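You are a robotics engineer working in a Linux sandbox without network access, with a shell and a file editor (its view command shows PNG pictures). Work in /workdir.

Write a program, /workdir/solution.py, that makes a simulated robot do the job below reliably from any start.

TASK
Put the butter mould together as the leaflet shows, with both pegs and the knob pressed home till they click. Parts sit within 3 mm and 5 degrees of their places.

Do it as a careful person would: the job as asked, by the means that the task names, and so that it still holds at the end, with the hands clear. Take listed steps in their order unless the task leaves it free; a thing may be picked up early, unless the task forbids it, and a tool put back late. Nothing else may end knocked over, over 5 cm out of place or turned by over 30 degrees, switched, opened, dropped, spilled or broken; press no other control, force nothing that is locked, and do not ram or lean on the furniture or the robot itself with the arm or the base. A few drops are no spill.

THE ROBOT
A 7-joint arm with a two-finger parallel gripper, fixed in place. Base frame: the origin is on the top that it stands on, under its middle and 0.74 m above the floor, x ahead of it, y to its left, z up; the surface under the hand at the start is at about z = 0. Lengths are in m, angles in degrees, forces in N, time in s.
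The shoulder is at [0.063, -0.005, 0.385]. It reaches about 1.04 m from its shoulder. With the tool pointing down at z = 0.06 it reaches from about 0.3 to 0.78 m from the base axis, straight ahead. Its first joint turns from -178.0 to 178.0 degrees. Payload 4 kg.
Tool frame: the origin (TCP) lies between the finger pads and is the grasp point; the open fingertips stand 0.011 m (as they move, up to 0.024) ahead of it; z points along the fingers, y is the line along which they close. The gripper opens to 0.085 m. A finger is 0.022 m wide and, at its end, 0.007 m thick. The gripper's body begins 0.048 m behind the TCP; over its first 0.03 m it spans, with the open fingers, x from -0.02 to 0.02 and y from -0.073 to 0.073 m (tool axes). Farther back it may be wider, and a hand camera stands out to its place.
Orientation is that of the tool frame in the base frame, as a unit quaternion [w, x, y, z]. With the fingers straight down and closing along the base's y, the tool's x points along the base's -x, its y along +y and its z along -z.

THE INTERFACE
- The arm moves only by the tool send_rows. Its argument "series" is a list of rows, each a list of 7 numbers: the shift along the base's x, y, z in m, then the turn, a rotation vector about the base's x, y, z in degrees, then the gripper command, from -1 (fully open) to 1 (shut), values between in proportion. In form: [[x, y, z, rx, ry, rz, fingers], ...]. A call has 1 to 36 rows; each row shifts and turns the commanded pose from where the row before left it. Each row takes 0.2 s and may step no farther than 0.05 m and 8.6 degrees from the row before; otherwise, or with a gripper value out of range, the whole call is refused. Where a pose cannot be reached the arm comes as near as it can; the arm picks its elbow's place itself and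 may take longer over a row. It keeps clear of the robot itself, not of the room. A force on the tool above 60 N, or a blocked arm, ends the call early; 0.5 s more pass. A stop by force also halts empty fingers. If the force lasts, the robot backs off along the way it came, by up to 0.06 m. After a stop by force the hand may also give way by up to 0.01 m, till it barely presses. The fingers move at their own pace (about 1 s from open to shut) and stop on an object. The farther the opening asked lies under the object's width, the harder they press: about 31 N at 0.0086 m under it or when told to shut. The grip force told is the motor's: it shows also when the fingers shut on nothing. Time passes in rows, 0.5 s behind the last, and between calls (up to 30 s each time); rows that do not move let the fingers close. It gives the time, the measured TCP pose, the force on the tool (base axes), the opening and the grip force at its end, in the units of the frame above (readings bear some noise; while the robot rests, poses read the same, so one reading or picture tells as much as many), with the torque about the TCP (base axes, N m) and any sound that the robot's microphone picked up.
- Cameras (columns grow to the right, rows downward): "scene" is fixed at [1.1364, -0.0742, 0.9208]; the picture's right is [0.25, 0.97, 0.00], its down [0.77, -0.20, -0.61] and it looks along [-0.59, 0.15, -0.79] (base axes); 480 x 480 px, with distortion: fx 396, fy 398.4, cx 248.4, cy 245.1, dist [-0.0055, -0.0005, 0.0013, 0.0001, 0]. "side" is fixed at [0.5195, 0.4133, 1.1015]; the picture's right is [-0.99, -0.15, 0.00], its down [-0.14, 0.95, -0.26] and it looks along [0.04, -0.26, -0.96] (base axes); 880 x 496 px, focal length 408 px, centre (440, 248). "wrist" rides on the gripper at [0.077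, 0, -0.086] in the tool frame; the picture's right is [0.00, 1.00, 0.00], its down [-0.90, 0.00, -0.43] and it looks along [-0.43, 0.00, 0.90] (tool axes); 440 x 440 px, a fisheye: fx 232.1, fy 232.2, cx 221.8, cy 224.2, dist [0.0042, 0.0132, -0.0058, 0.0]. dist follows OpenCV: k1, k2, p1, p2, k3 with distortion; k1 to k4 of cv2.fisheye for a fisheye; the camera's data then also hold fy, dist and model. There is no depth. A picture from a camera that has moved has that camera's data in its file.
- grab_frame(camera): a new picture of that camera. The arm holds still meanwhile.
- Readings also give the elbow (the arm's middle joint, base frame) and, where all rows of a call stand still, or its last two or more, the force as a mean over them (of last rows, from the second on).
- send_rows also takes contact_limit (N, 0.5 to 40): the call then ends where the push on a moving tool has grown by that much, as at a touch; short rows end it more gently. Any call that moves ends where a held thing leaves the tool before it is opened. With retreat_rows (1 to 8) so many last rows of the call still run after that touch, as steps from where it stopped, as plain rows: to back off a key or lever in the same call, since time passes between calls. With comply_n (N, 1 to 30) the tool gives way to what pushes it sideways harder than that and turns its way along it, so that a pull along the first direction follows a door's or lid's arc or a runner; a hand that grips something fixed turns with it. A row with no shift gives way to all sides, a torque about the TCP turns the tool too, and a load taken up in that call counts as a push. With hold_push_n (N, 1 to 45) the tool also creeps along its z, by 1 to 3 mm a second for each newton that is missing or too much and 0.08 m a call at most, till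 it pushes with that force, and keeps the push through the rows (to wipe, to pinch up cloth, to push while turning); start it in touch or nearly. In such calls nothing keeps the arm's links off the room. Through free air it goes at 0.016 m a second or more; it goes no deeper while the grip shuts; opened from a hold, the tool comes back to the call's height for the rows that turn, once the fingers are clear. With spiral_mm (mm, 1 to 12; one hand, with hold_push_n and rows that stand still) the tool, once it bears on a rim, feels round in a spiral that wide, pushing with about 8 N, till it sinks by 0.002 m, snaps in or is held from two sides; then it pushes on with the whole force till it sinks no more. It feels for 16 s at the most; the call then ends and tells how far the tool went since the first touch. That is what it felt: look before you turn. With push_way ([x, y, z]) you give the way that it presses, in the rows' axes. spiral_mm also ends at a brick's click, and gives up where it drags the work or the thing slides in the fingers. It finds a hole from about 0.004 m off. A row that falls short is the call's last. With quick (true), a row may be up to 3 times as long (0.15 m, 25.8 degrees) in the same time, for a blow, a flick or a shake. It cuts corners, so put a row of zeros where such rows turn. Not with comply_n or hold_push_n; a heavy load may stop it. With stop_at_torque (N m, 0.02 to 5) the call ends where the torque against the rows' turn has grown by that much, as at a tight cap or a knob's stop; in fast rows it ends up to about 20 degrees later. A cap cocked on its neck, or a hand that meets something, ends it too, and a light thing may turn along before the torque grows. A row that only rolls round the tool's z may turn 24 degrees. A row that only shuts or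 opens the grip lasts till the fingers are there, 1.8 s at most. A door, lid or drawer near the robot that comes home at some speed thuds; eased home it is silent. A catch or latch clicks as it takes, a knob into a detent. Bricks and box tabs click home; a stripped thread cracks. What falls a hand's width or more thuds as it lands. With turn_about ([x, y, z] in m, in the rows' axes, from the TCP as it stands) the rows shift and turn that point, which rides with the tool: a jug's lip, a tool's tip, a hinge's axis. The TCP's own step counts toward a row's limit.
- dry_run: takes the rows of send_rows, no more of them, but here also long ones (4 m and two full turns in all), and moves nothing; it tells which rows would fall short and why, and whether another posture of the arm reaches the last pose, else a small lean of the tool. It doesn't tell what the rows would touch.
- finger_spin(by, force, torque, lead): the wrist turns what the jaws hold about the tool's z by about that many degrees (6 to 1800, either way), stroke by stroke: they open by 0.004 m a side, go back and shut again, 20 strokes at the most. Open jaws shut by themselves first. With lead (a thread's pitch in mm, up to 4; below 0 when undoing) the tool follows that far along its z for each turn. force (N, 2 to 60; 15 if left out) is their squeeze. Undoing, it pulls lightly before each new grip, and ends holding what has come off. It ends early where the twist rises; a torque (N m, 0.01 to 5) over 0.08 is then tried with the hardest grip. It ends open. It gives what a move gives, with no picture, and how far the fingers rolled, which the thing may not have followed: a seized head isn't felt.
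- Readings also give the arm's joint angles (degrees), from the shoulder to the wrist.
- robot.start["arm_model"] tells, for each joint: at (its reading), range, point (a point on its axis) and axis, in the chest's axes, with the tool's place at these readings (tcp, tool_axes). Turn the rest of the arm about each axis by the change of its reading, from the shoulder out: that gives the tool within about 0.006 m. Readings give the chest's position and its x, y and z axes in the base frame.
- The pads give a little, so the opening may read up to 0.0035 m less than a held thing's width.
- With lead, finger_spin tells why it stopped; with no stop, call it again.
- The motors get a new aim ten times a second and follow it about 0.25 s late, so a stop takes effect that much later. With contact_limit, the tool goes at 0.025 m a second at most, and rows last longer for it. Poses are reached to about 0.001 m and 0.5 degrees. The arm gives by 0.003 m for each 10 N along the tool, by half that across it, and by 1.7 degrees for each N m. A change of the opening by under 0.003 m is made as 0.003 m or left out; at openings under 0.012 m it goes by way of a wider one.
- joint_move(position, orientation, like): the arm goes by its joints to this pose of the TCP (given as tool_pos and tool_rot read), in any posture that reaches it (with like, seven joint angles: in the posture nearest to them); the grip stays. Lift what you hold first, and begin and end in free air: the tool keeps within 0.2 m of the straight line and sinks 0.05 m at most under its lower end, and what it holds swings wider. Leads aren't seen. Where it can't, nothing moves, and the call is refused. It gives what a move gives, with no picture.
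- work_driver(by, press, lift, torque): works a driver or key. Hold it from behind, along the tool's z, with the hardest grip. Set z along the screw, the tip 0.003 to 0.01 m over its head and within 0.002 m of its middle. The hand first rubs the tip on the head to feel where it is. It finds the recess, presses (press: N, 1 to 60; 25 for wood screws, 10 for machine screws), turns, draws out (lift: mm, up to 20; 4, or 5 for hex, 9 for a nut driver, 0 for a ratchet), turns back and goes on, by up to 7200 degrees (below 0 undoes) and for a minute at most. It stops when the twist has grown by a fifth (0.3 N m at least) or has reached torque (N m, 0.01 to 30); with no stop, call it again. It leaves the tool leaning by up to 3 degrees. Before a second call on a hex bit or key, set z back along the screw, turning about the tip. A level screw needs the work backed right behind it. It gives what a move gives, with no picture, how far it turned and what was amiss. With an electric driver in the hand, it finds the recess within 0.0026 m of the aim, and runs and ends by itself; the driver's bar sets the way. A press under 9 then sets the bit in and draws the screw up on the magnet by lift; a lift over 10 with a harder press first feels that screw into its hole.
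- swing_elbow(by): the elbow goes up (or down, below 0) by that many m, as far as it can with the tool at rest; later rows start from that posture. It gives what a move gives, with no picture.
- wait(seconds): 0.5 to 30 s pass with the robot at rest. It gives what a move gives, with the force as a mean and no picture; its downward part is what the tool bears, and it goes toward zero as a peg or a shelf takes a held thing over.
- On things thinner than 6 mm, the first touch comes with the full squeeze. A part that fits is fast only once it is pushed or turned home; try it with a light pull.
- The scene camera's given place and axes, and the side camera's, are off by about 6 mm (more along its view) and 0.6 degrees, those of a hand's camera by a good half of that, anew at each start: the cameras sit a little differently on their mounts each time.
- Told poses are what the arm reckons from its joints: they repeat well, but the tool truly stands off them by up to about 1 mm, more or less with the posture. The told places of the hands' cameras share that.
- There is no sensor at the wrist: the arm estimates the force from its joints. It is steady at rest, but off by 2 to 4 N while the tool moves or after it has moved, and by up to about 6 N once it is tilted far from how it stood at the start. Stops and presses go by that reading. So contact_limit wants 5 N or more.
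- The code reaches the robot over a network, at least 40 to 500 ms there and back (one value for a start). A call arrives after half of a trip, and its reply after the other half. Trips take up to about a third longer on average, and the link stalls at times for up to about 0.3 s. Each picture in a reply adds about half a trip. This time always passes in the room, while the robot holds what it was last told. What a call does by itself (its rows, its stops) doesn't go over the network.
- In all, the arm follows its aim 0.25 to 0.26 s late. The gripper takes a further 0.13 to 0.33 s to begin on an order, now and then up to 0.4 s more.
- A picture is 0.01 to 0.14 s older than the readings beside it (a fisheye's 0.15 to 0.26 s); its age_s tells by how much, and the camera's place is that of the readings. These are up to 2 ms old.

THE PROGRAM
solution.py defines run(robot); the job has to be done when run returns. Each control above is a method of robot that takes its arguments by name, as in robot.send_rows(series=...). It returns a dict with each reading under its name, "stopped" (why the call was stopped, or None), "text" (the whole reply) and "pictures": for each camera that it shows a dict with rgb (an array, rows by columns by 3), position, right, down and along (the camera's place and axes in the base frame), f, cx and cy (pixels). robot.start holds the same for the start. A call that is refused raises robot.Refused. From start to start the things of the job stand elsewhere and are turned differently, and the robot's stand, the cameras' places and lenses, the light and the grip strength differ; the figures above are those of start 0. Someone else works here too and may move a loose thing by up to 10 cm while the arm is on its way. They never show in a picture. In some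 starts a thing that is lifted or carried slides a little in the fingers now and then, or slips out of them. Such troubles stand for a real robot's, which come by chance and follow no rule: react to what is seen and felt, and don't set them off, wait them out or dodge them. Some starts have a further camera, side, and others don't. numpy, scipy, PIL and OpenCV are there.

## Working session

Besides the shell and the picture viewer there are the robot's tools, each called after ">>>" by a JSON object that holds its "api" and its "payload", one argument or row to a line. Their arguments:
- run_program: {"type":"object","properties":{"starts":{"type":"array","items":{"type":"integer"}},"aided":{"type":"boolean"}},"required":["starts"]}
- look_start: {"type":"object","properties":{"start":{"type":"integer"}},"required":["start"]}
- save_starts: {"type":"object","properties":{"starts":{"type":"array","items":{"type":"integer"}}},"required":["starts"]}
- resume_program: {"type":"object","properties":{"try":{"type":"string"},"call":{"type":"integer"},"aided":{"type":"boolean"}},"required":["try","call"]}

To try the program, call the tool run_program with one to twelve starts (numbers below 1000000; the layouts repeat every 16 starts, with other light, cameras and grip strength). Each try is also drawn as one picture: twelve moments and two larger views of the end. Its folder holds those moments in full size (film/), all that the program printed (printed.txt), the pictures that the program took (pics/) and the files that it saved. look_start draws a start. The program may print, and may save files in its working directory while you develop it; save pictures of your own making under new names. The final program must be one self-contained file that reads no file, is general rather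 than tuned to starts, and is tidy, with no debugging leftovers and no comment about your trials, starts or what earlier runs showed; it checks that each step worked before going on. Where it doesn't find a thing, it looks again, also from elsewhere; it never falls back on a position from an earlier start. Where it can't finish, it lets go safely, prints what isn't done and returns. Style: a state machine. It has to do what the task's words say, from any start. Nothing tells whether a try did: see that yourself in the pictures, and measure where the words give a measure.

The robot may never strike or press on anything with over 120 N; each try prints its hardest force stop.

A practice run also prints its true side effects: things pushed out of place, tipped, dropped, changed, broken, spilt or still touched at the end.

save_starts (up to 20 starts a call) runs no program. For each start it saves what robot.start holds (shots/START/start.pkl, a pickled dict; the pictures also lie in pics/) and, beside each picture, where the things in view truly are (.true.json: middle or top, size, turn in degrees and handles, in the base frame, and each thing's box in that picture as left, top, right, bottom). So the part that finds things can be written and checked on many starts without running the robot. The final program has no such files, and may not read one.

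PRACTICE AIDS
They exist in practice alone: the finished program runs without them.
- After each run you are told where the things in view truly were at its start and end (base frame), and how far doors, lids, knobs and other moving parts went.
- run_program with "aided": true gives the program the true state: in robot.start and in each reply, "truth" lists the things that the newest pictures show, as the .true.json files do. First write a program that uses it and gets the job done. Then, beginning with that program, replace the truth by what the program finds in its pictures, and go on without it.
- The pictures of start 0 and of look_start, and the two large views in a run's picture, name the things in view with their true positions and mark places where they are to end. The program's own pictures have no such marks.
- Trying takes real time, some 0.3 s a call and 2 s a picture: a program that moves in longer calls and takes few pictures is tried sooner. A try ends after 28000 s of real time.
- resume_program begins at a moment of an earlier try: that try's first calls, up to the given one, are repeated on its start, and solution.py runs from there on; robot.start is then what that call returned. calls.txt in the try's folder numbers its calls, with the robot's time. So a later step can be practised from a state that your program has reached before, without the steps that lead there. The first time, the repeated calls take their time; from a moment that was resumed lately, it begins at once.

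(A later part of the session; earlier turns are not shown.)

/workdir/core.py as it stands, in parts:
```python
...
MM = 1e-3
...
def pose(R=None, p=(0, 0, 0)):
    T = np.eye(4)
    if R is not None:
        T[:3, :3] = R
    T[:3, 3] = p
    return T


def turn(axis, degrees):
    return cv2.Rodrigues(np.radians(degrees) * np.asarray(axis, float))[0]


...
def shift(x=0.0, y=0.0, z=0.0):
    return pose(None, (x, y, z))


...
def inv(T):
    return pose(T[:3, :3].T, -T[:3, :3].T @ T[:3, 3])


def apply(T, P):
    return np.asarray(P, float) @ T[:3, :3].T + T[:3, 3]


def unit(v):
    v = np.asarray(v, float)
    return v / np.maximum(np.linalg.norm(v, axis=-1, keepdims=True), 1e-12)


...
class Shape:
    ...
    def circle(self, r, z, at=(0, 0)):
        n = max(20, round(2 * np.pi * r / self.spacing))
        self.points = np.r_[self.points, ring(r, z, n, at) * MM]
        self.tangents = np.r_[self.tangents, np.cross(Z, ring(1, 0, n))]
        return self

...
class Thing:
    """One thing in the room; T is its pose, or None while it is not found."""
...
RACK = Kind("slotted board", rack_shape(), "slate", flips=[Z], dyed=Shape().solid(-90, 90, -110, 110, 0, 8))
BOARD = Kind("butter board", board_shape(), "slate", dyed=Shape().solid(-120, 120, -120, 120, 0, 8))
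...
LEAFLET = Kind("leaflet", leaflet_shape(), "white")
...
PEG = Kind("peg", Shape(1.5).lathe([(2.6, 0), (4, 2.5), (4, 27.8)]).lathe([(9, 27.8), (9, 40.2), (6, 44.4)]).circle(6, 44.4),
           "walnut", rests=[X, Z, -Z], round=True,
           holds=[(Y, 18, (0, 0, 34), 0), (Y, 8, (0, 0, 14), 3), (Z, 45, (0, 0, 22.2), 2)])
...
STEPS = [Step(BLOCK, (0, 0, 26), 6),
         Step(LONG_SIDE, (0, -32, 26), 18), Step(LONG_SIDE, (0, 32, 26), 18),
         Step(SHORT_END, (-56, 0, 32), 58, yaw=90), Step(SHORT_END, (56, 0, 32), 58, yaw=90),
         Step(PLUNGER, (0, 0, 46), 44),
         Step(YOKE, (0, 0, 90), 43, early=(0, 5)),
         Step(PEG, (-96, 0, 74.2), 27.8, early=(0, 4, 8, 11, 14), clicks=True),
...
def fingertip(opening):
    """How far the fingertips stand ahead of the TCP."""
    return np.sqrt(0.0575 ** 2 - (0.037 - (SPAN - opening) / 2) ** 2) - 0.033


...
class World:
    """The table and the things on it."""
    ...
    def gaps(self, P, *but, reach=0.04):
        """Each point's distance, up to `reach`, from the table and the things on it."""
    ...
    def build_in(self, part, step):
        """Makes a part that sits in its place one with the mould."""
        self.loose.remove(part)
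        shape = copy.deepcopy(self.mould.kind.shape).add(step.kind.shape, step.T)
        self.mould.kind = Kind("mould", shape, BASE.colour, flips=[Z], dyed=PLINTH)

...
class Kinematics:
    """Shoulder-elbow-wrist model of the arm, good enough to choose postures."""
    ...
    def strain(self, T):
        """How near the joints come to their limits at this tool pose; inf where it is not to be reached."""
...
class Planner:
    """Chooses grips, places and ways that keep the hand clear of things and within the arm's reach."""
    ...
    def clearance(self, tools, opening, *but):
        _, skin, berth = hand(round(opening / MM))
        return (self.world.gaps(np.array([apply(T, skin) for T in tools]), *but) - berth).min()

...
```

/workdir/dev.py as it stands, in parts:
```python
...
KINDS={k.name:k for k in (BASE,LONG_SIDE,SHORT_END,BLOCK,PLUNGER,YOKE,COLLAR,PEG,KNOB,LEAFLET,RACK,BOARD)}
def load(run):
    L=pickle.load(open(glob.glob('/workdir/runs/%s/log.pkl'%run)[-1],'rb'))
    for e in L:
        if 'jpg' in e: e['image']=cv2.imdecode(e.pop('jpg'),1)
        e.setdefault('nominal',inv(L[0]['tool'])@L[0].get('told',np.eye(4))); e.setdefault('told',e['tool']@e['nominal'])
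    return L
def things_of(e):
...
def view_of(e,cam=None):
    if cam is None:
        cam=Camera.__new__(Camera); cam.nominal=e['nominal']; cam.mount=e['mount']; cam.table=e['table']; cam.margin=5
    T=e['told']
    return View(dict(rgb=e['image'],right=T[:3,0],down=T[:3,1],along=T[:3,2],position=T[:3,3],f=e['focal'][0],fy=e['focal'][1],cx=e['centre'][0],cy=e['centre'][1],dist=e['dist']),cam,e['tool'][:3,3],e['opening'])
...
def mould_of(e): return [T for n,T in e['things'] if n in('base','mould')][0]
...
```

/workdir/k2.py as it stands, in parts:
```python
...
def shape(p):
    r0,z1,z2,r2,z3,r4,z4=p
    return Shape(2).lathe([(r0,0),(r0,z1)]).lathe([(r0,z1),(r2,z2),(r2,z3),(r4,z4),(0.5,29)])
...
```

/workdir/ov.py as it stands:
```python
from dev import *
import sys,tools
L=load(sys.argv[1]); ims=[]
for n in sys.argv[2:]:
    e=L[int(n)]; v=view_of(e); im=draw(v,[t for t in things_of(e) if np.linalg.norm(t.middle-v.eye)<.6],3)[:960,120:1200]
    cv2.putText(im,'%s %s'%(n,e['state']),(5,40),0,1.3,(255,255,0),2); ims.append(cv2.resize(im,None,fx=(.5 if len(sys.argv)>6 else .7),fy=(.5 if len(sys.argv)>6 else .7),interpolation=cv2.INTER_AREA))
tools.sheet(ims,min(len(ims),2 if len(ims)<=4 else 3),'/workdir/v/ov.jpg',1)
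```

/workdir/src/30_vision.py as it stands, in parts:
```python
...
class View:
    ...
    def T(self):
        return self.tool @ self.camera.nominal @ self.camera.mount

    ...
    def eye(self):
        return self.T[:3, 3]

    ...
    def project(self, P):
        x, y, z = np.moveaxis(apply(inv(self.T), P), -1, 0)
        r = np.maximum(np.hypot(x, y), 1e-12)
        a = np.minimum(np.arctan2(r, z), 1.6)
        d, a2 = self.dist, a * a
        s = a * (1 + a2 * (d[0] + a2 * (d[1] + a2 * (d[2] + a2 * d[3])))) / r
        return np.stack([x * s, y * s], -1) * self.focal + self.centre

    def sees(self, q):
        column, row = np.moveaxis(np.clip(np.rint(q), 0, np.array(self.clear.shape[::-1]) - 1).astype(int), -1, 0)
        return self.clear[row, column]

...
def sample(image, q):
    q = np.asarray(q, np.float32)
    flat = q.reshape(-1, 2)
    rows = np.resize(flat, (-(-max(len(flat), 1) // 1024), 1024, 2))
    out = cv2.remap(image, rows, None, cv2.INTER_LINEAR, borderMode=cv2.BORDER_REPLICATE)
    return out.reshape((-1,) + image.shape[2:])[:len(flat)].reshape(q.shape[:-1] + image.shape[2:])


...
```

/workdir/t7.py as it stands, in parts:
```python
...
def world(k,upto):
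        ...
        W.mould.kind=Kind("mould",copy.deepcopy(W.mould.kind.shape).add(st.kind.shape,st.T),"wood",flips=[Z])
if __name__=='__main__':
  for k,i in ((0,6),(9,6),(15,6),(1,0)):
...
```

View /workdir/v/ov.jpg

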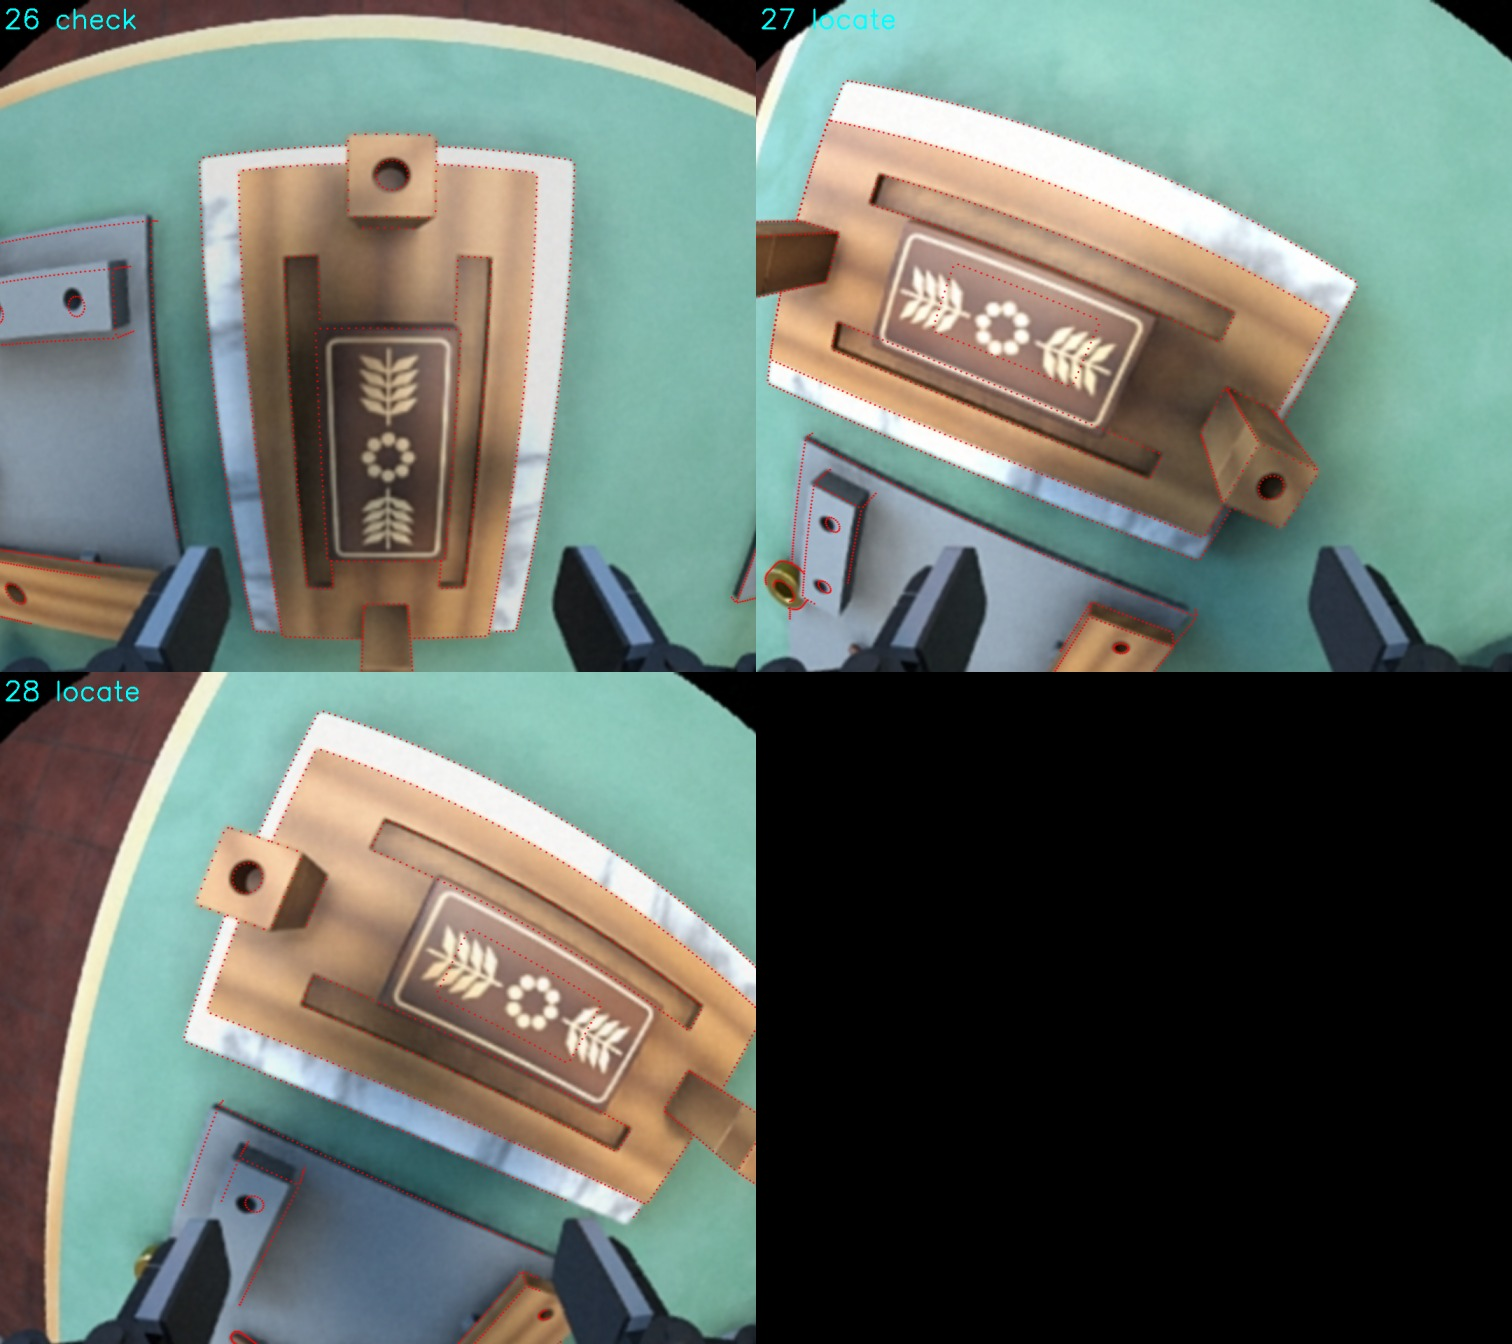

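```bash
cd /workdir && cat > st1.py <<'E'
from dev import *
import time,sys,tools
def rays(view,q):
    m=(q-view.centre)/view.focal; r=np.maximum(np.linalg.norm(m,axis=-1,keepdims=True),1e-9)
    a=np.linspace(0,1.5,200); d=view.dist; a2=a*a
    a=np.interp(r,a*(1+a2*(d[0]+a2*(d[1]+a2*(d[2]+a2*d[3])))),a)
    return np.concatenate([m/r*np.sin(a),np.cos(a)],-1)@view.T[:3,:3].T
def edgels(view):
    level=np.sqrt(view.image+10)
    gx,gy=cv2.Sobel(level,-1,1,0)/8,cv2.Sobel(level,-1,0,1)/8
    D=np.dstack([(gx**2-gy**2).sum(2),(2*gx*gy).sum(2)])
    D=cv2.GaussianBlur(D,(0,0),0.6)
    S=np.linalg.norm(D,axis=2)**.5
    a=np.arctan2(D[...,1],D[...,0])/2
    q=np.argwhere((S>0.13)&view.clear)[:,::-1]; n=np.c_[np.cos(a[q[:,1],q[:,0]]),np.sin(a[q[:,1],q[:,0]])]
    A,B,C=[sample(S,q+k*n) for k in (-1,0,1)]
    k=(B>=A)&(B>C)
    off=0.5*(A-C)/np.minimum(A-2*B+C,-1e-6)
    return (q+off[:,None]*n)[k],n[k]
def edge_map(view):
    q,n=edgels(view)
    idx=np.full((880,880),-1); i=np.rint(q*2).astype(int); idx[i[:,1],i[:,0]]=np.arange(len(q))
    near=ndimage.distance_transform_edt(idx<0,return_distances=False,return_indices=True)
    return q,n,idx[near[0],near[1]]
def relief(views,p,reach,world):
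    maps=[edge_map(v) for v in views]; out=[]
    logs=[np.log(v.image+12) for v in views]
    for view,(q,n,_),lg in zip(views,maps,logs):
        ray=rays(view,q); keep=(np.linalg.norm(np.cross(ray,p-view.eye),axis=1)<reach)&(ray[:,2]<-0.4)
        keep&=np.arange(len(q))%2==0
        q,n,ray=q[keep],n[keep],ray[keep]
        z=view.eye[2]-1/np.linspace(1/(view.eye[2]+0.004),1/max(view.eye[2]-0.17,0.09),170)
        at=lambda r,z: view.eye+r[:,None]*((z-view.eye[2])/r[:,2:])[...,None]
        P=at(ray,z); mid=at(ray,p[2:])[:,0]; t=at(rays(view,q+n[:,::-1]*(1,-1)),p[2:])[:,0]; s=at(rays(view,q+n),p[2:])[:,0]
        sides=[sample(lg,q+k*n) for k in (-2.2,2.2)]
        votes=np.zeros(P.shape[:2]); count=np.zeros(P.shape[:2])
        for o,(oq,on,near),olg in zip(views,maps,logs):
            if o is view: continue
            u=o.project(P); i=np.clip(np.rint(u*2),0,879).astype(int); k=near[i[...,1],i[...,0]]
            tan=unit(o.project(t)-o.project(mid)); acr=o.project(s)-o.project(mid)
            d=u-oq[k]; gap=np.abs((d*on[k]).sum(-1))+np.maximum(np.linalg.norm(d,axis=-1)-1.2,0)
            skew=(on[k]*tan[:,None]).sum(-1)
            like=np.exp(-0.5*(gap/0.8)**2-0.5*(skew/0.3)**2)
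            cs=[]
            for kk,c in zip((-2.2,2.2),sides):
                e=sample(olg,u+kk*acr[:,None])-c[:,None]; m=e.mean(-1)
                cs.append(np.exp(-0.5*(m/0.2)**2-0.5*((e-m[...,None])**2).sum(-1)/0.08**2))
            like*=0.25+0.5*np.maximum(*cs)+0.25*np.minimum(*cs)
            seen=o.sees(u); votes+=like*seen; count+=seen
        score=votes/np.maximum(count,len(views)-2)
        peak=(score==ndimage.maximum_filter1d(score,9,axis=1))&(score>0.2)
        known=np.zeros(score.shape); known[peak]=world.gaps(P[peak],reach=0.01)
        merit=np.where(peak,score+0.2*(np.abs(known)<2.5*MM)-(known<-2.5*MM),0)
        o=np.argsort(-merit,axis=1)[:,:2]; r=np.arange(len(q))
        good=(merit[r,o[:,0]]>0.45)&(merit[r,o[:,0]]>merit[r,o[:,1]]+0.1)
        out.append(np.c_[P[r,o[:,0]],known[r,o[:,0]],score[r,o[:,0]]][good])
    return np.concatenate(out)
def world_of(e,drop=()):
    W=World(); W.edges,W.rim=e['edges'],e['rim']; th=things_of(e)
    W.loose=[t for t in th if t.kind.holds and t.kind.name not in drop]; W.boards=[t for t in th if t.kind in (BOARD,RACK)]
    W.mould=[t for t in th if t.kind.name in('base','mould')][0]; W.leaflet=([t for t in th if t.kind is LEAFLET]+[Thing(LEAFLET)])[0]
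    return W
def show(C,W,p,R=0.2):
    im=np.zeros((800,1600,3),np.uint8); M=W.mould.T
    L=apply(inv(M),C[:,:3]); c=apply(inv(M),p)
    for l,k in zip(L,C[:,3]):
        col=(90,90,90) if k<2.5*MM else tuple(map(int,cv2.applyColorMap(np.uint8([[np.clip(l[2]/0.15*255,0,255)]]),cv2.COLORMAP_TURBO)[0,0]))
        cv2.circle(im,(int(400+(l[0]-c[0])/R*400),int(400-(l[1]-c[1])/R*400)),1,col,-1)
        cv2.circle(im,(int(1200+(l[0]-c[0])/R*400),int(380-l[2]/R*400)),1,col,-1)
        cv2.circle(im,(int(1200+(l[1]-c[1])/R*400),int(780-l[2]/R*400)),1,col,-1)
    return im
if __name__=='__main__':
    L=load(sys.argv[1]); ns=list(map(int,sys.argv[2].split(','))); e=L[ns[-1]]
    W=world_of(e,sys.argv[3:]); cam=view_of(e).camera; V=[view_of(L[n],cam) for n in ns]
    t0=time.time(); C=relief(V,W.mould.middle,0.17,W); print(time.time()-t0,len(C),(C[:,3]>2.5*MM).sum())
    cv2.imwrite('v/a.png',show(C,W,W.mould.middle))
E
python st1.py 017_start47 7,8,9,10,11,12 collar peg yoke; grep -n -E "^(locate|search|recover)" runs/015_start1/log.txt | tail -22 | cut -c1-80
```

```text
11.007364273071289 14867 1141
7:locate carved block t84.5 pic 11
31:locate long side t152.5 pic 19
58:locate long side t233.1 pic 27
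82:locate short end t296.6 pic 35
114:locate short end t387.4 pic 45
140:locate plunger t457.2 pic 53
164:locate yoke t522.9 pic 61
173:recover yoke t553.0 pic 64
175:locate yoke t558.4 pic 64
193:recover yoke t605.8 pic 70
195:locate yoke t611.0 pic 70
197:search yoke t616.3 pic 72
200:search yoke t653.0 pic 79
203:search yoke t697.7 pic 86
206:search yoke t742.2 pic 93
209:search yoke t786.8 pic 100
212:search yoke t831.5 pic 107
215:search yoke t871.3 pic 114
218:search yoke t913.0 pic 121
221:search yoke t956.2 pic 128
224:search yoke t999.9 pic 135
```

View /workdir/v/a.png

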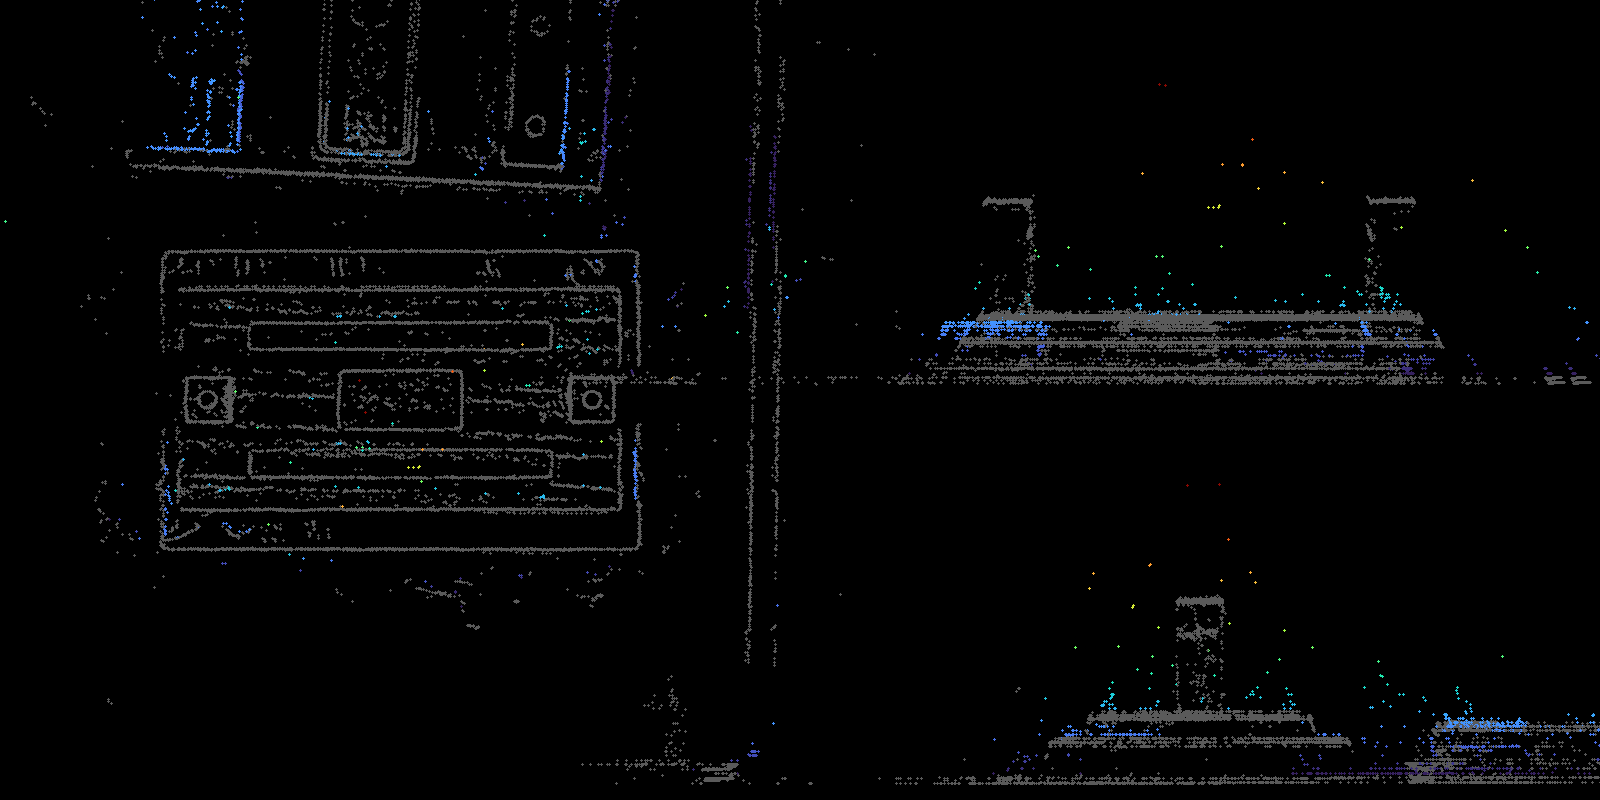

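```bash
cd /workdir && python st1.py 015_start1 70,71,74,75,81,82 yoke && python ov.py 015_start1 70 71 74 75
```

```text
7.259899377822876 5406 1018
```

View /workdir/v/a.png

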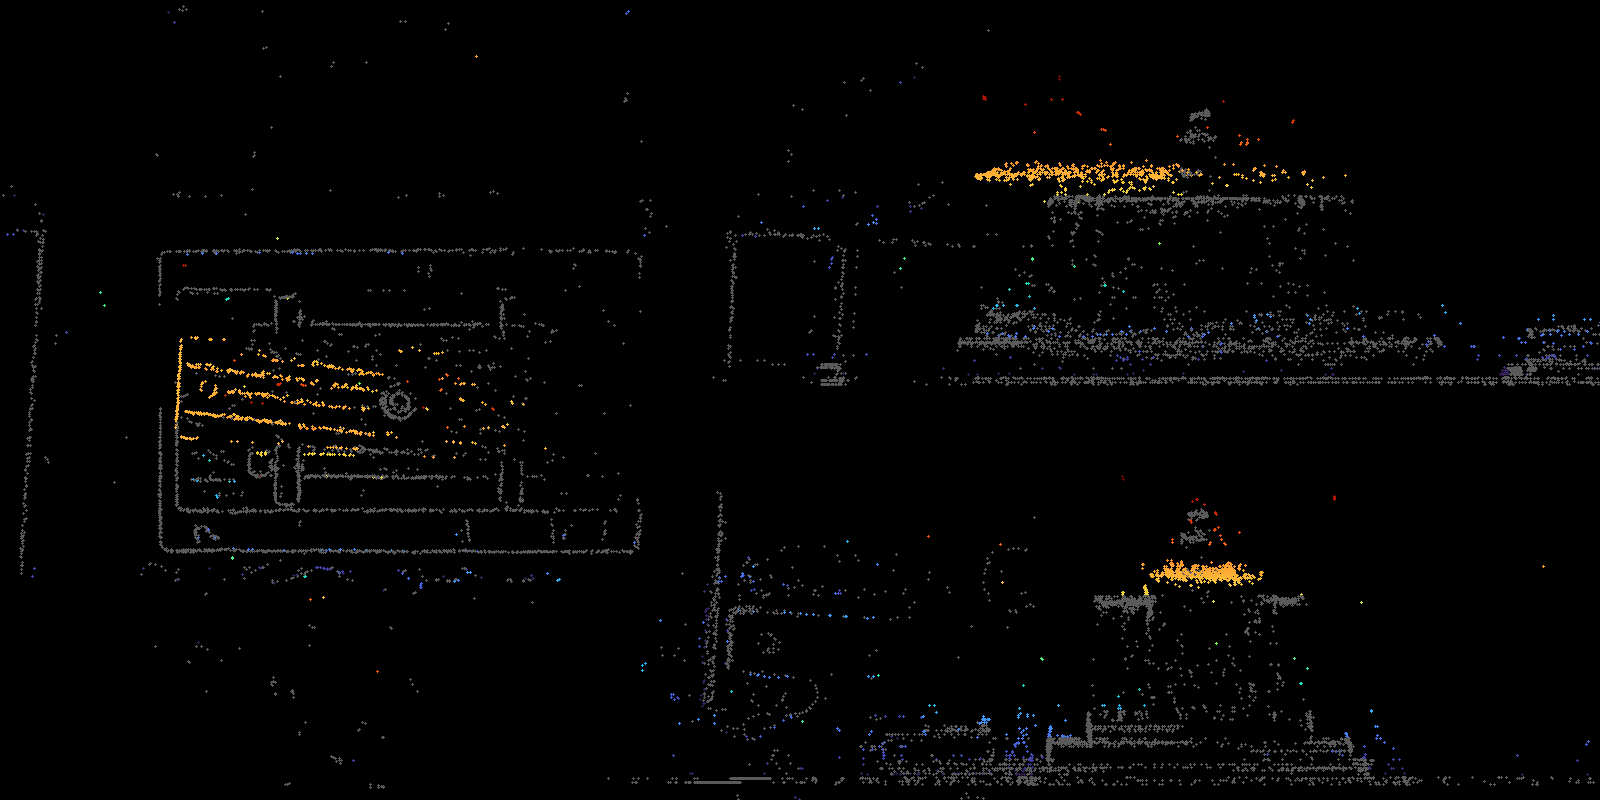

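```bash
cd /workdir && cat >> dev.py <<'E'
def state_world(run,done):
    st=pickle.load(open('/workdir/runs/%s/state%02d.pkl'%(run,done),'rb')); w=World(); w.edges,w.rim=st['edges'],st['rim']
    w.mould.T,w.leaflet.T,w.boards[0].T,w.boards[1].T=st['fixed']
    for step in STEPS[:st['done']]: w.build_in([p for p in w.loose if p.kind is step.kind][0],step)
    w.loose=[Thing(KINDS[n],T) for n,T in st['loose']]
    return w,Kinematics(st['start'])
def world_of(e,drop=()):
    W=World(); W.edges,W.rim=e['edges'],e['rim']; th=things_of(e)
    W.loose=[t for t in th if t.kind.holds and t.kind.name not in drop]; W.boards=[t for t in th if t.kind in (BOARD,RACK)]
    W.mould=[t for t in th if t.kind.name in('base','mould')][0]; W.leaflet=([t for t in th if t.kind is LEAFLET]+[Thing(LEAFLET)])[0]
    return W
E
cat > p1.py <<'E'
from dev import *
W,K=state_world('017_start33',7); P=Planner(W,K); part=[p for p in W.loose if p.kind is PEG][0]; part.T=None
for st in STEPS[7:9]:
  print('goal',(W.mould.T@st.T)[:3,3])
  for tilt in (35,40,45,50,55):
    row=[]
    for az in range(0,360,30):
        R=turn(Z,az)@turn(Y,180-tilt); c=[]
        for flip in (0,180):
            T=W.mould.T@st.T@shift(z=0.034+0.011)@pose(R@turn(Z,flip))@shift(z=0.007-fingertip(.018))
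            c.append('%3.1f/%2.0f'%(K.strain(T),min(9,P.clearance([T],.028,part)*1e3)))
        row.append(' '.join(c))
    print(tilt,' | '.join(row[:6])); print('  ',' | '.join(row[6:]))
part.T=shift(.479,-.11)@PEG.rests[0]
for tilt in (35,40,45,50,55):
    row=[]
    for az in range(0,360,30):
        R=turn(Z,az)@turn(Y,180-tilt); c=[]
        for flip in (0,180):
            T=shift(.479,-.11,.009)@pose(R@turn(Z,flip))@shift(z=-0.001-fingertip(.018))
            c.append('%3.1f/%2.0f'%(K.strain(T),min(9,P.clearance([T],.028,part)*1e3)))
        row.append(' '.join(c))
    print(tilt,' | '.join(row[:6])); print('  ',' | '.join(row[6:]))
print(K.range)
E
python p1.py
```

```text
goal [0.6  0.04 0.07]
35 0.0/ 6 0.7/ 6 | inf/ 6 inf/ 6 | inf/ 6 inf/ 6 | 0.0/ 6 0.9/ 6 | 0.0/ 6 0.1/ 6 | 0.3/ 6 0.3/ 6
   2.2/ 6 2.2/ 6 | inf/ 6 0.1/ 6 | inf/ 6 0.1/ 6 | 2.7/ 6 2.7/ 6 | 0.3/ 6 0.3/ 6 | 0.1/ 6 0.1/ 6
40 0.5/ 5 1.3/ 5 | inf/ 5 inf/ 5 | inf/ 5 inf/ 5 | 0.7/ 5 1.6/ 5 | 0.1/ 5 0.1/ 5 | 0.4/ 5 0.4/ 5
   3.3/ 2 3.6/ 5 | inf/ 5 0.1/ 5 | inf/ 5 0.0/ 5 | inf/ 5 3.4/ 5 | 0.4/ 5 0.4/ 5 | 0.1/ 5 0.1/ 5
45 inf/ 5 inf/ 5 | inf/ 5 inf/ 5 | inf/ 5 inf/ 5 | inf/ 5 inf/ 5 | 0.1/ 5 0.1/ 5 | 0.5/ 1 0.5/ 5
   inf/-11 3.2/ 5 | inf/ 1 0.0/ 5 | inf/ 5 0.0/ 5 | inf/ 5 2.6/ 5 | 0.5/ 5 0.6/ 5 | 0.1/ 5 0.1/ 5
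50 inf/ 5 inf/ 5 | inf/ 5 inf/ 5 | inf/ 5 inf/ 5 | inf/ 5 inf/ 5 | 0.1/ 5 0.2/ 5 | 0.6/ 1 0.7/ 5
   inf/-11 2.7/ 5 | inf/ 1 0.0/ 5 | inf/ 5 0.0/ 5 | inf/ 5 2.2/ 5 | 0.7/ 5 0.8/ 5 | 0.1/ 5 0.2/ 5
55 inf/ 4 inf/ 4 | inf/ 4 inf/ 4 | inf/ 4 inf/ 4 | inf/ 4 inf/ 4 | 0.1/ 4 0.3/ 4 | 0.7/-5 0.9/ 4
   inf/-13 2.5/ 4 | inf/-5 0.0/ 4 | inf/ 4 0.0/ 4 | inf/ 4 2.0/ 4 | 0.8/ 4 1.0/ 4 | 0.2/ 4 0.3/ 4
goal [0.45 0.17 0.07]
35 0.0/ 6 0.5/ 6 | 0.0/ 6 inf/ 6 | 0.0/ 6 inf/ 6 | 0.0/ 6 inf/ 6 | 0.0/ 6 0.8/ 6 | 0.1/ 6 0.3/ 6
   1.1/ 6 1.5/ 6 | inf/ 6 0.7/ 6 | inf/ 6 inf/ 6 | inf/ 6 0.7/ 6 | 2.5/ 6 3.3/ 6 | 0.2/ 6 0.4/ 6
40 0.0/ 2 0.6/ 5 | 0.0/ 5 inf/ 5 | 0.0/ 5 inf/ 5 | 0.0/ 5 inf/ 5 | 0.0/ 5 1.0/ 5 | 0.1/ 5 0.5/ 5
   1.3/ 5 2.1/ 5 | inf/ 5 0.7/ 5 | inf/ 5 inf/ 5 | inf/ 5 inf/ 5 | 2.9/ 5 inf/ 5 | 0.3/ 5 0.7/ 5
45 0.0/-11 0.8/ 5 | 0.0/ 1 inf/ 5 | 0.2/ 5 inf/ 5 | 0.0/ 5 inf/ 5 | 0.0/ 5 1.2/ 5 | 0.2/ 5 0.6/ 5
   1.4/ 5 inf/ 5 | inf/ 5 0.9/ 5 | inf/ 5 inf/ 5 | inf/ 5 inf/ 5 | 3.1/ 5 inf/ 5 | 0.3/ 1 0.9/ 5
50 0.1/-11 1.0/ 5 | 0.2/ 1 inf/ 5 | inf/ 5 inf/ 5 | 0.5/ 5 inf/ 5 | 0.0/ 5 1.4/ 5 | 0.2/ 5 0.8/ 5
   1.5/ 5 inf/ 5 | inf/ 5 1.1/ 5 | inf/ 5 inf/ 5 | inf/ 5 inf/ 5 | 3.2/ 5 inf/ 5 | 0.4/ 1 1.1/ 5
55 0.1/-13 1.3/ 4 | 0.7/-5 inf/ 4 | inf/ 4 inf/ 4 | inf/ 4 inf/ 4 | 0.0/ 4 1.6/ 4 | 0.2/ 4 1.0/ 4
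   1.5/ 4 inf/ 4 | inf/ 4 1.2/ 4 | inf/ 4 inf/ 4 | inf/ 4 inf/ 4 | 3.1/ 4 inf/ 4 | 0.4/-5 1.3/ 4
35 inf/-14 0.4/ 4 | inf/-55 0.8/-7 | 1.0/-62 inf/-22 | 0.1/-43 0.7/ 4 | 0.0/ 4 inf/ 4 | 0.0/ 4 inf/ 4
   0.0/ 4 inf/ 4 | 0.0/-4 inf/ 4 | 0.1/-15 0.7/ 4 | 1.0/-10 inf/ 4 | inf/ 4 0.8/ 4 | inf/ 4 0.4/ 4
40 inf/-20 1.0/ 3 | inf/-66 0.8/-34 | 1.0/-74 inf/-41 | 0.1/-54 0.8/-16 | 0.0/-1 inf/ 3 | 0.0/-0 inf/ 3
   0.0/-8 inf/ 3 | 0.0/-8 inf/ 3 | 0.1/-19 0.8/ 3 | 1.0/-19 inf/ 3 | inf/-0 0.9/ 3 | inf/-0 0.9/ 3
45 inf/-26 inf/ 2 | inf/-74 1.0/-48 | 1.0/-77 inf/-58 | 0.1/-64 0.9/-41 | 0.0/-13 inf/ 2 | 0.0/-13 inf/ 2
   0.0/-13 inf/ 2 | 0.0/-13 inf/ 1 | 0.1/-19 0.9/-3 | 1.0/-19 inf/-1 | inf/-13 1.1/ 2 | inf/-13 inf/ 2
50 inf/-26 inf/ 2 | inf/-88 1.2/-63 | 1.0/-91 inf/-69 | 0.1/-77 1.1/-55 | 0.0/-26 inf/ 2 | 0.9/-26 inf/ 2
   1.0/-26 inf/ 2 | 0.0/-26 inf/ 2 | 0.1/-26 1.1/-14 | 0.9/-26 inf/-2 | inf/-26 1.3/ 2 | inf/-26 inf/ 2
55 inf/-39 inf/-8 | 2.4/-86 1.5/-71 | 0.9/-88 inf/-83 | 0.1/-88 1.3/-67 | 0.2/-39 inf/ 1 | inf/-39 inf/ 1
   inf/-39 inf/ 1 | 0.2/-39 inf/-5 | 0.1/-39 1.3/-15 | 0.9/-39 inf/-12 | 2.5/-39 1.6/ 1 | 2.2/-39 1.1/ 1
[[-175.  175.]
 [-126.  126.]
 [-175.  175.]
 [   2.  145.]
 [-175.  175.]
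 [-117.  117.]
 [-175.  175.]]
```

```bash
cd /workdir && cp -r src src_old2 && cat > m1.py <<'E'
from dev import *
L=load('017_start47'); ims=[]
for n in (26,27,28):
    e=L[n]; v=view_of(e); T=mould_of(e)@STEPS[0].T
    g=np.stack(np.meshgrid(np.arange(-56,56,.1),np.arange(-32,32,.1),indexing='xy'),-1); P=np.dstack([g,np.full(g.shape[:2],20.)])*MM
    im=sample(v.image,v.project(apply(T,P))); ims.append(im)
    b=im[...,1]; px=b[250:390].mean(0); py=b[:,350:770].mean(1)
    pk=lambda p,a,c,o:(a+p[a:c].argmax())*.1+o
    print(pk(px,60,140,-56),pk(px,980,1060,-56),pk(py,60,140,-32),pk(py,500,580,-32))
cv2.imwrite('v/a.jpg',np.concatenate(ims[:2])[...,::-1])
E
python m1.py
```

```text
-45.3 45.60000000000001 -21.4 21.0
-44.7 45.7 -21.5 20.800000000000004
-45.2 45.5 -21.7 20.800000000000004[ WARN:0@1.390] global loadsave.cpp:1063 imwrite_ Unsupported depth image for selected encoder is fallbacked to CV_8U.
```

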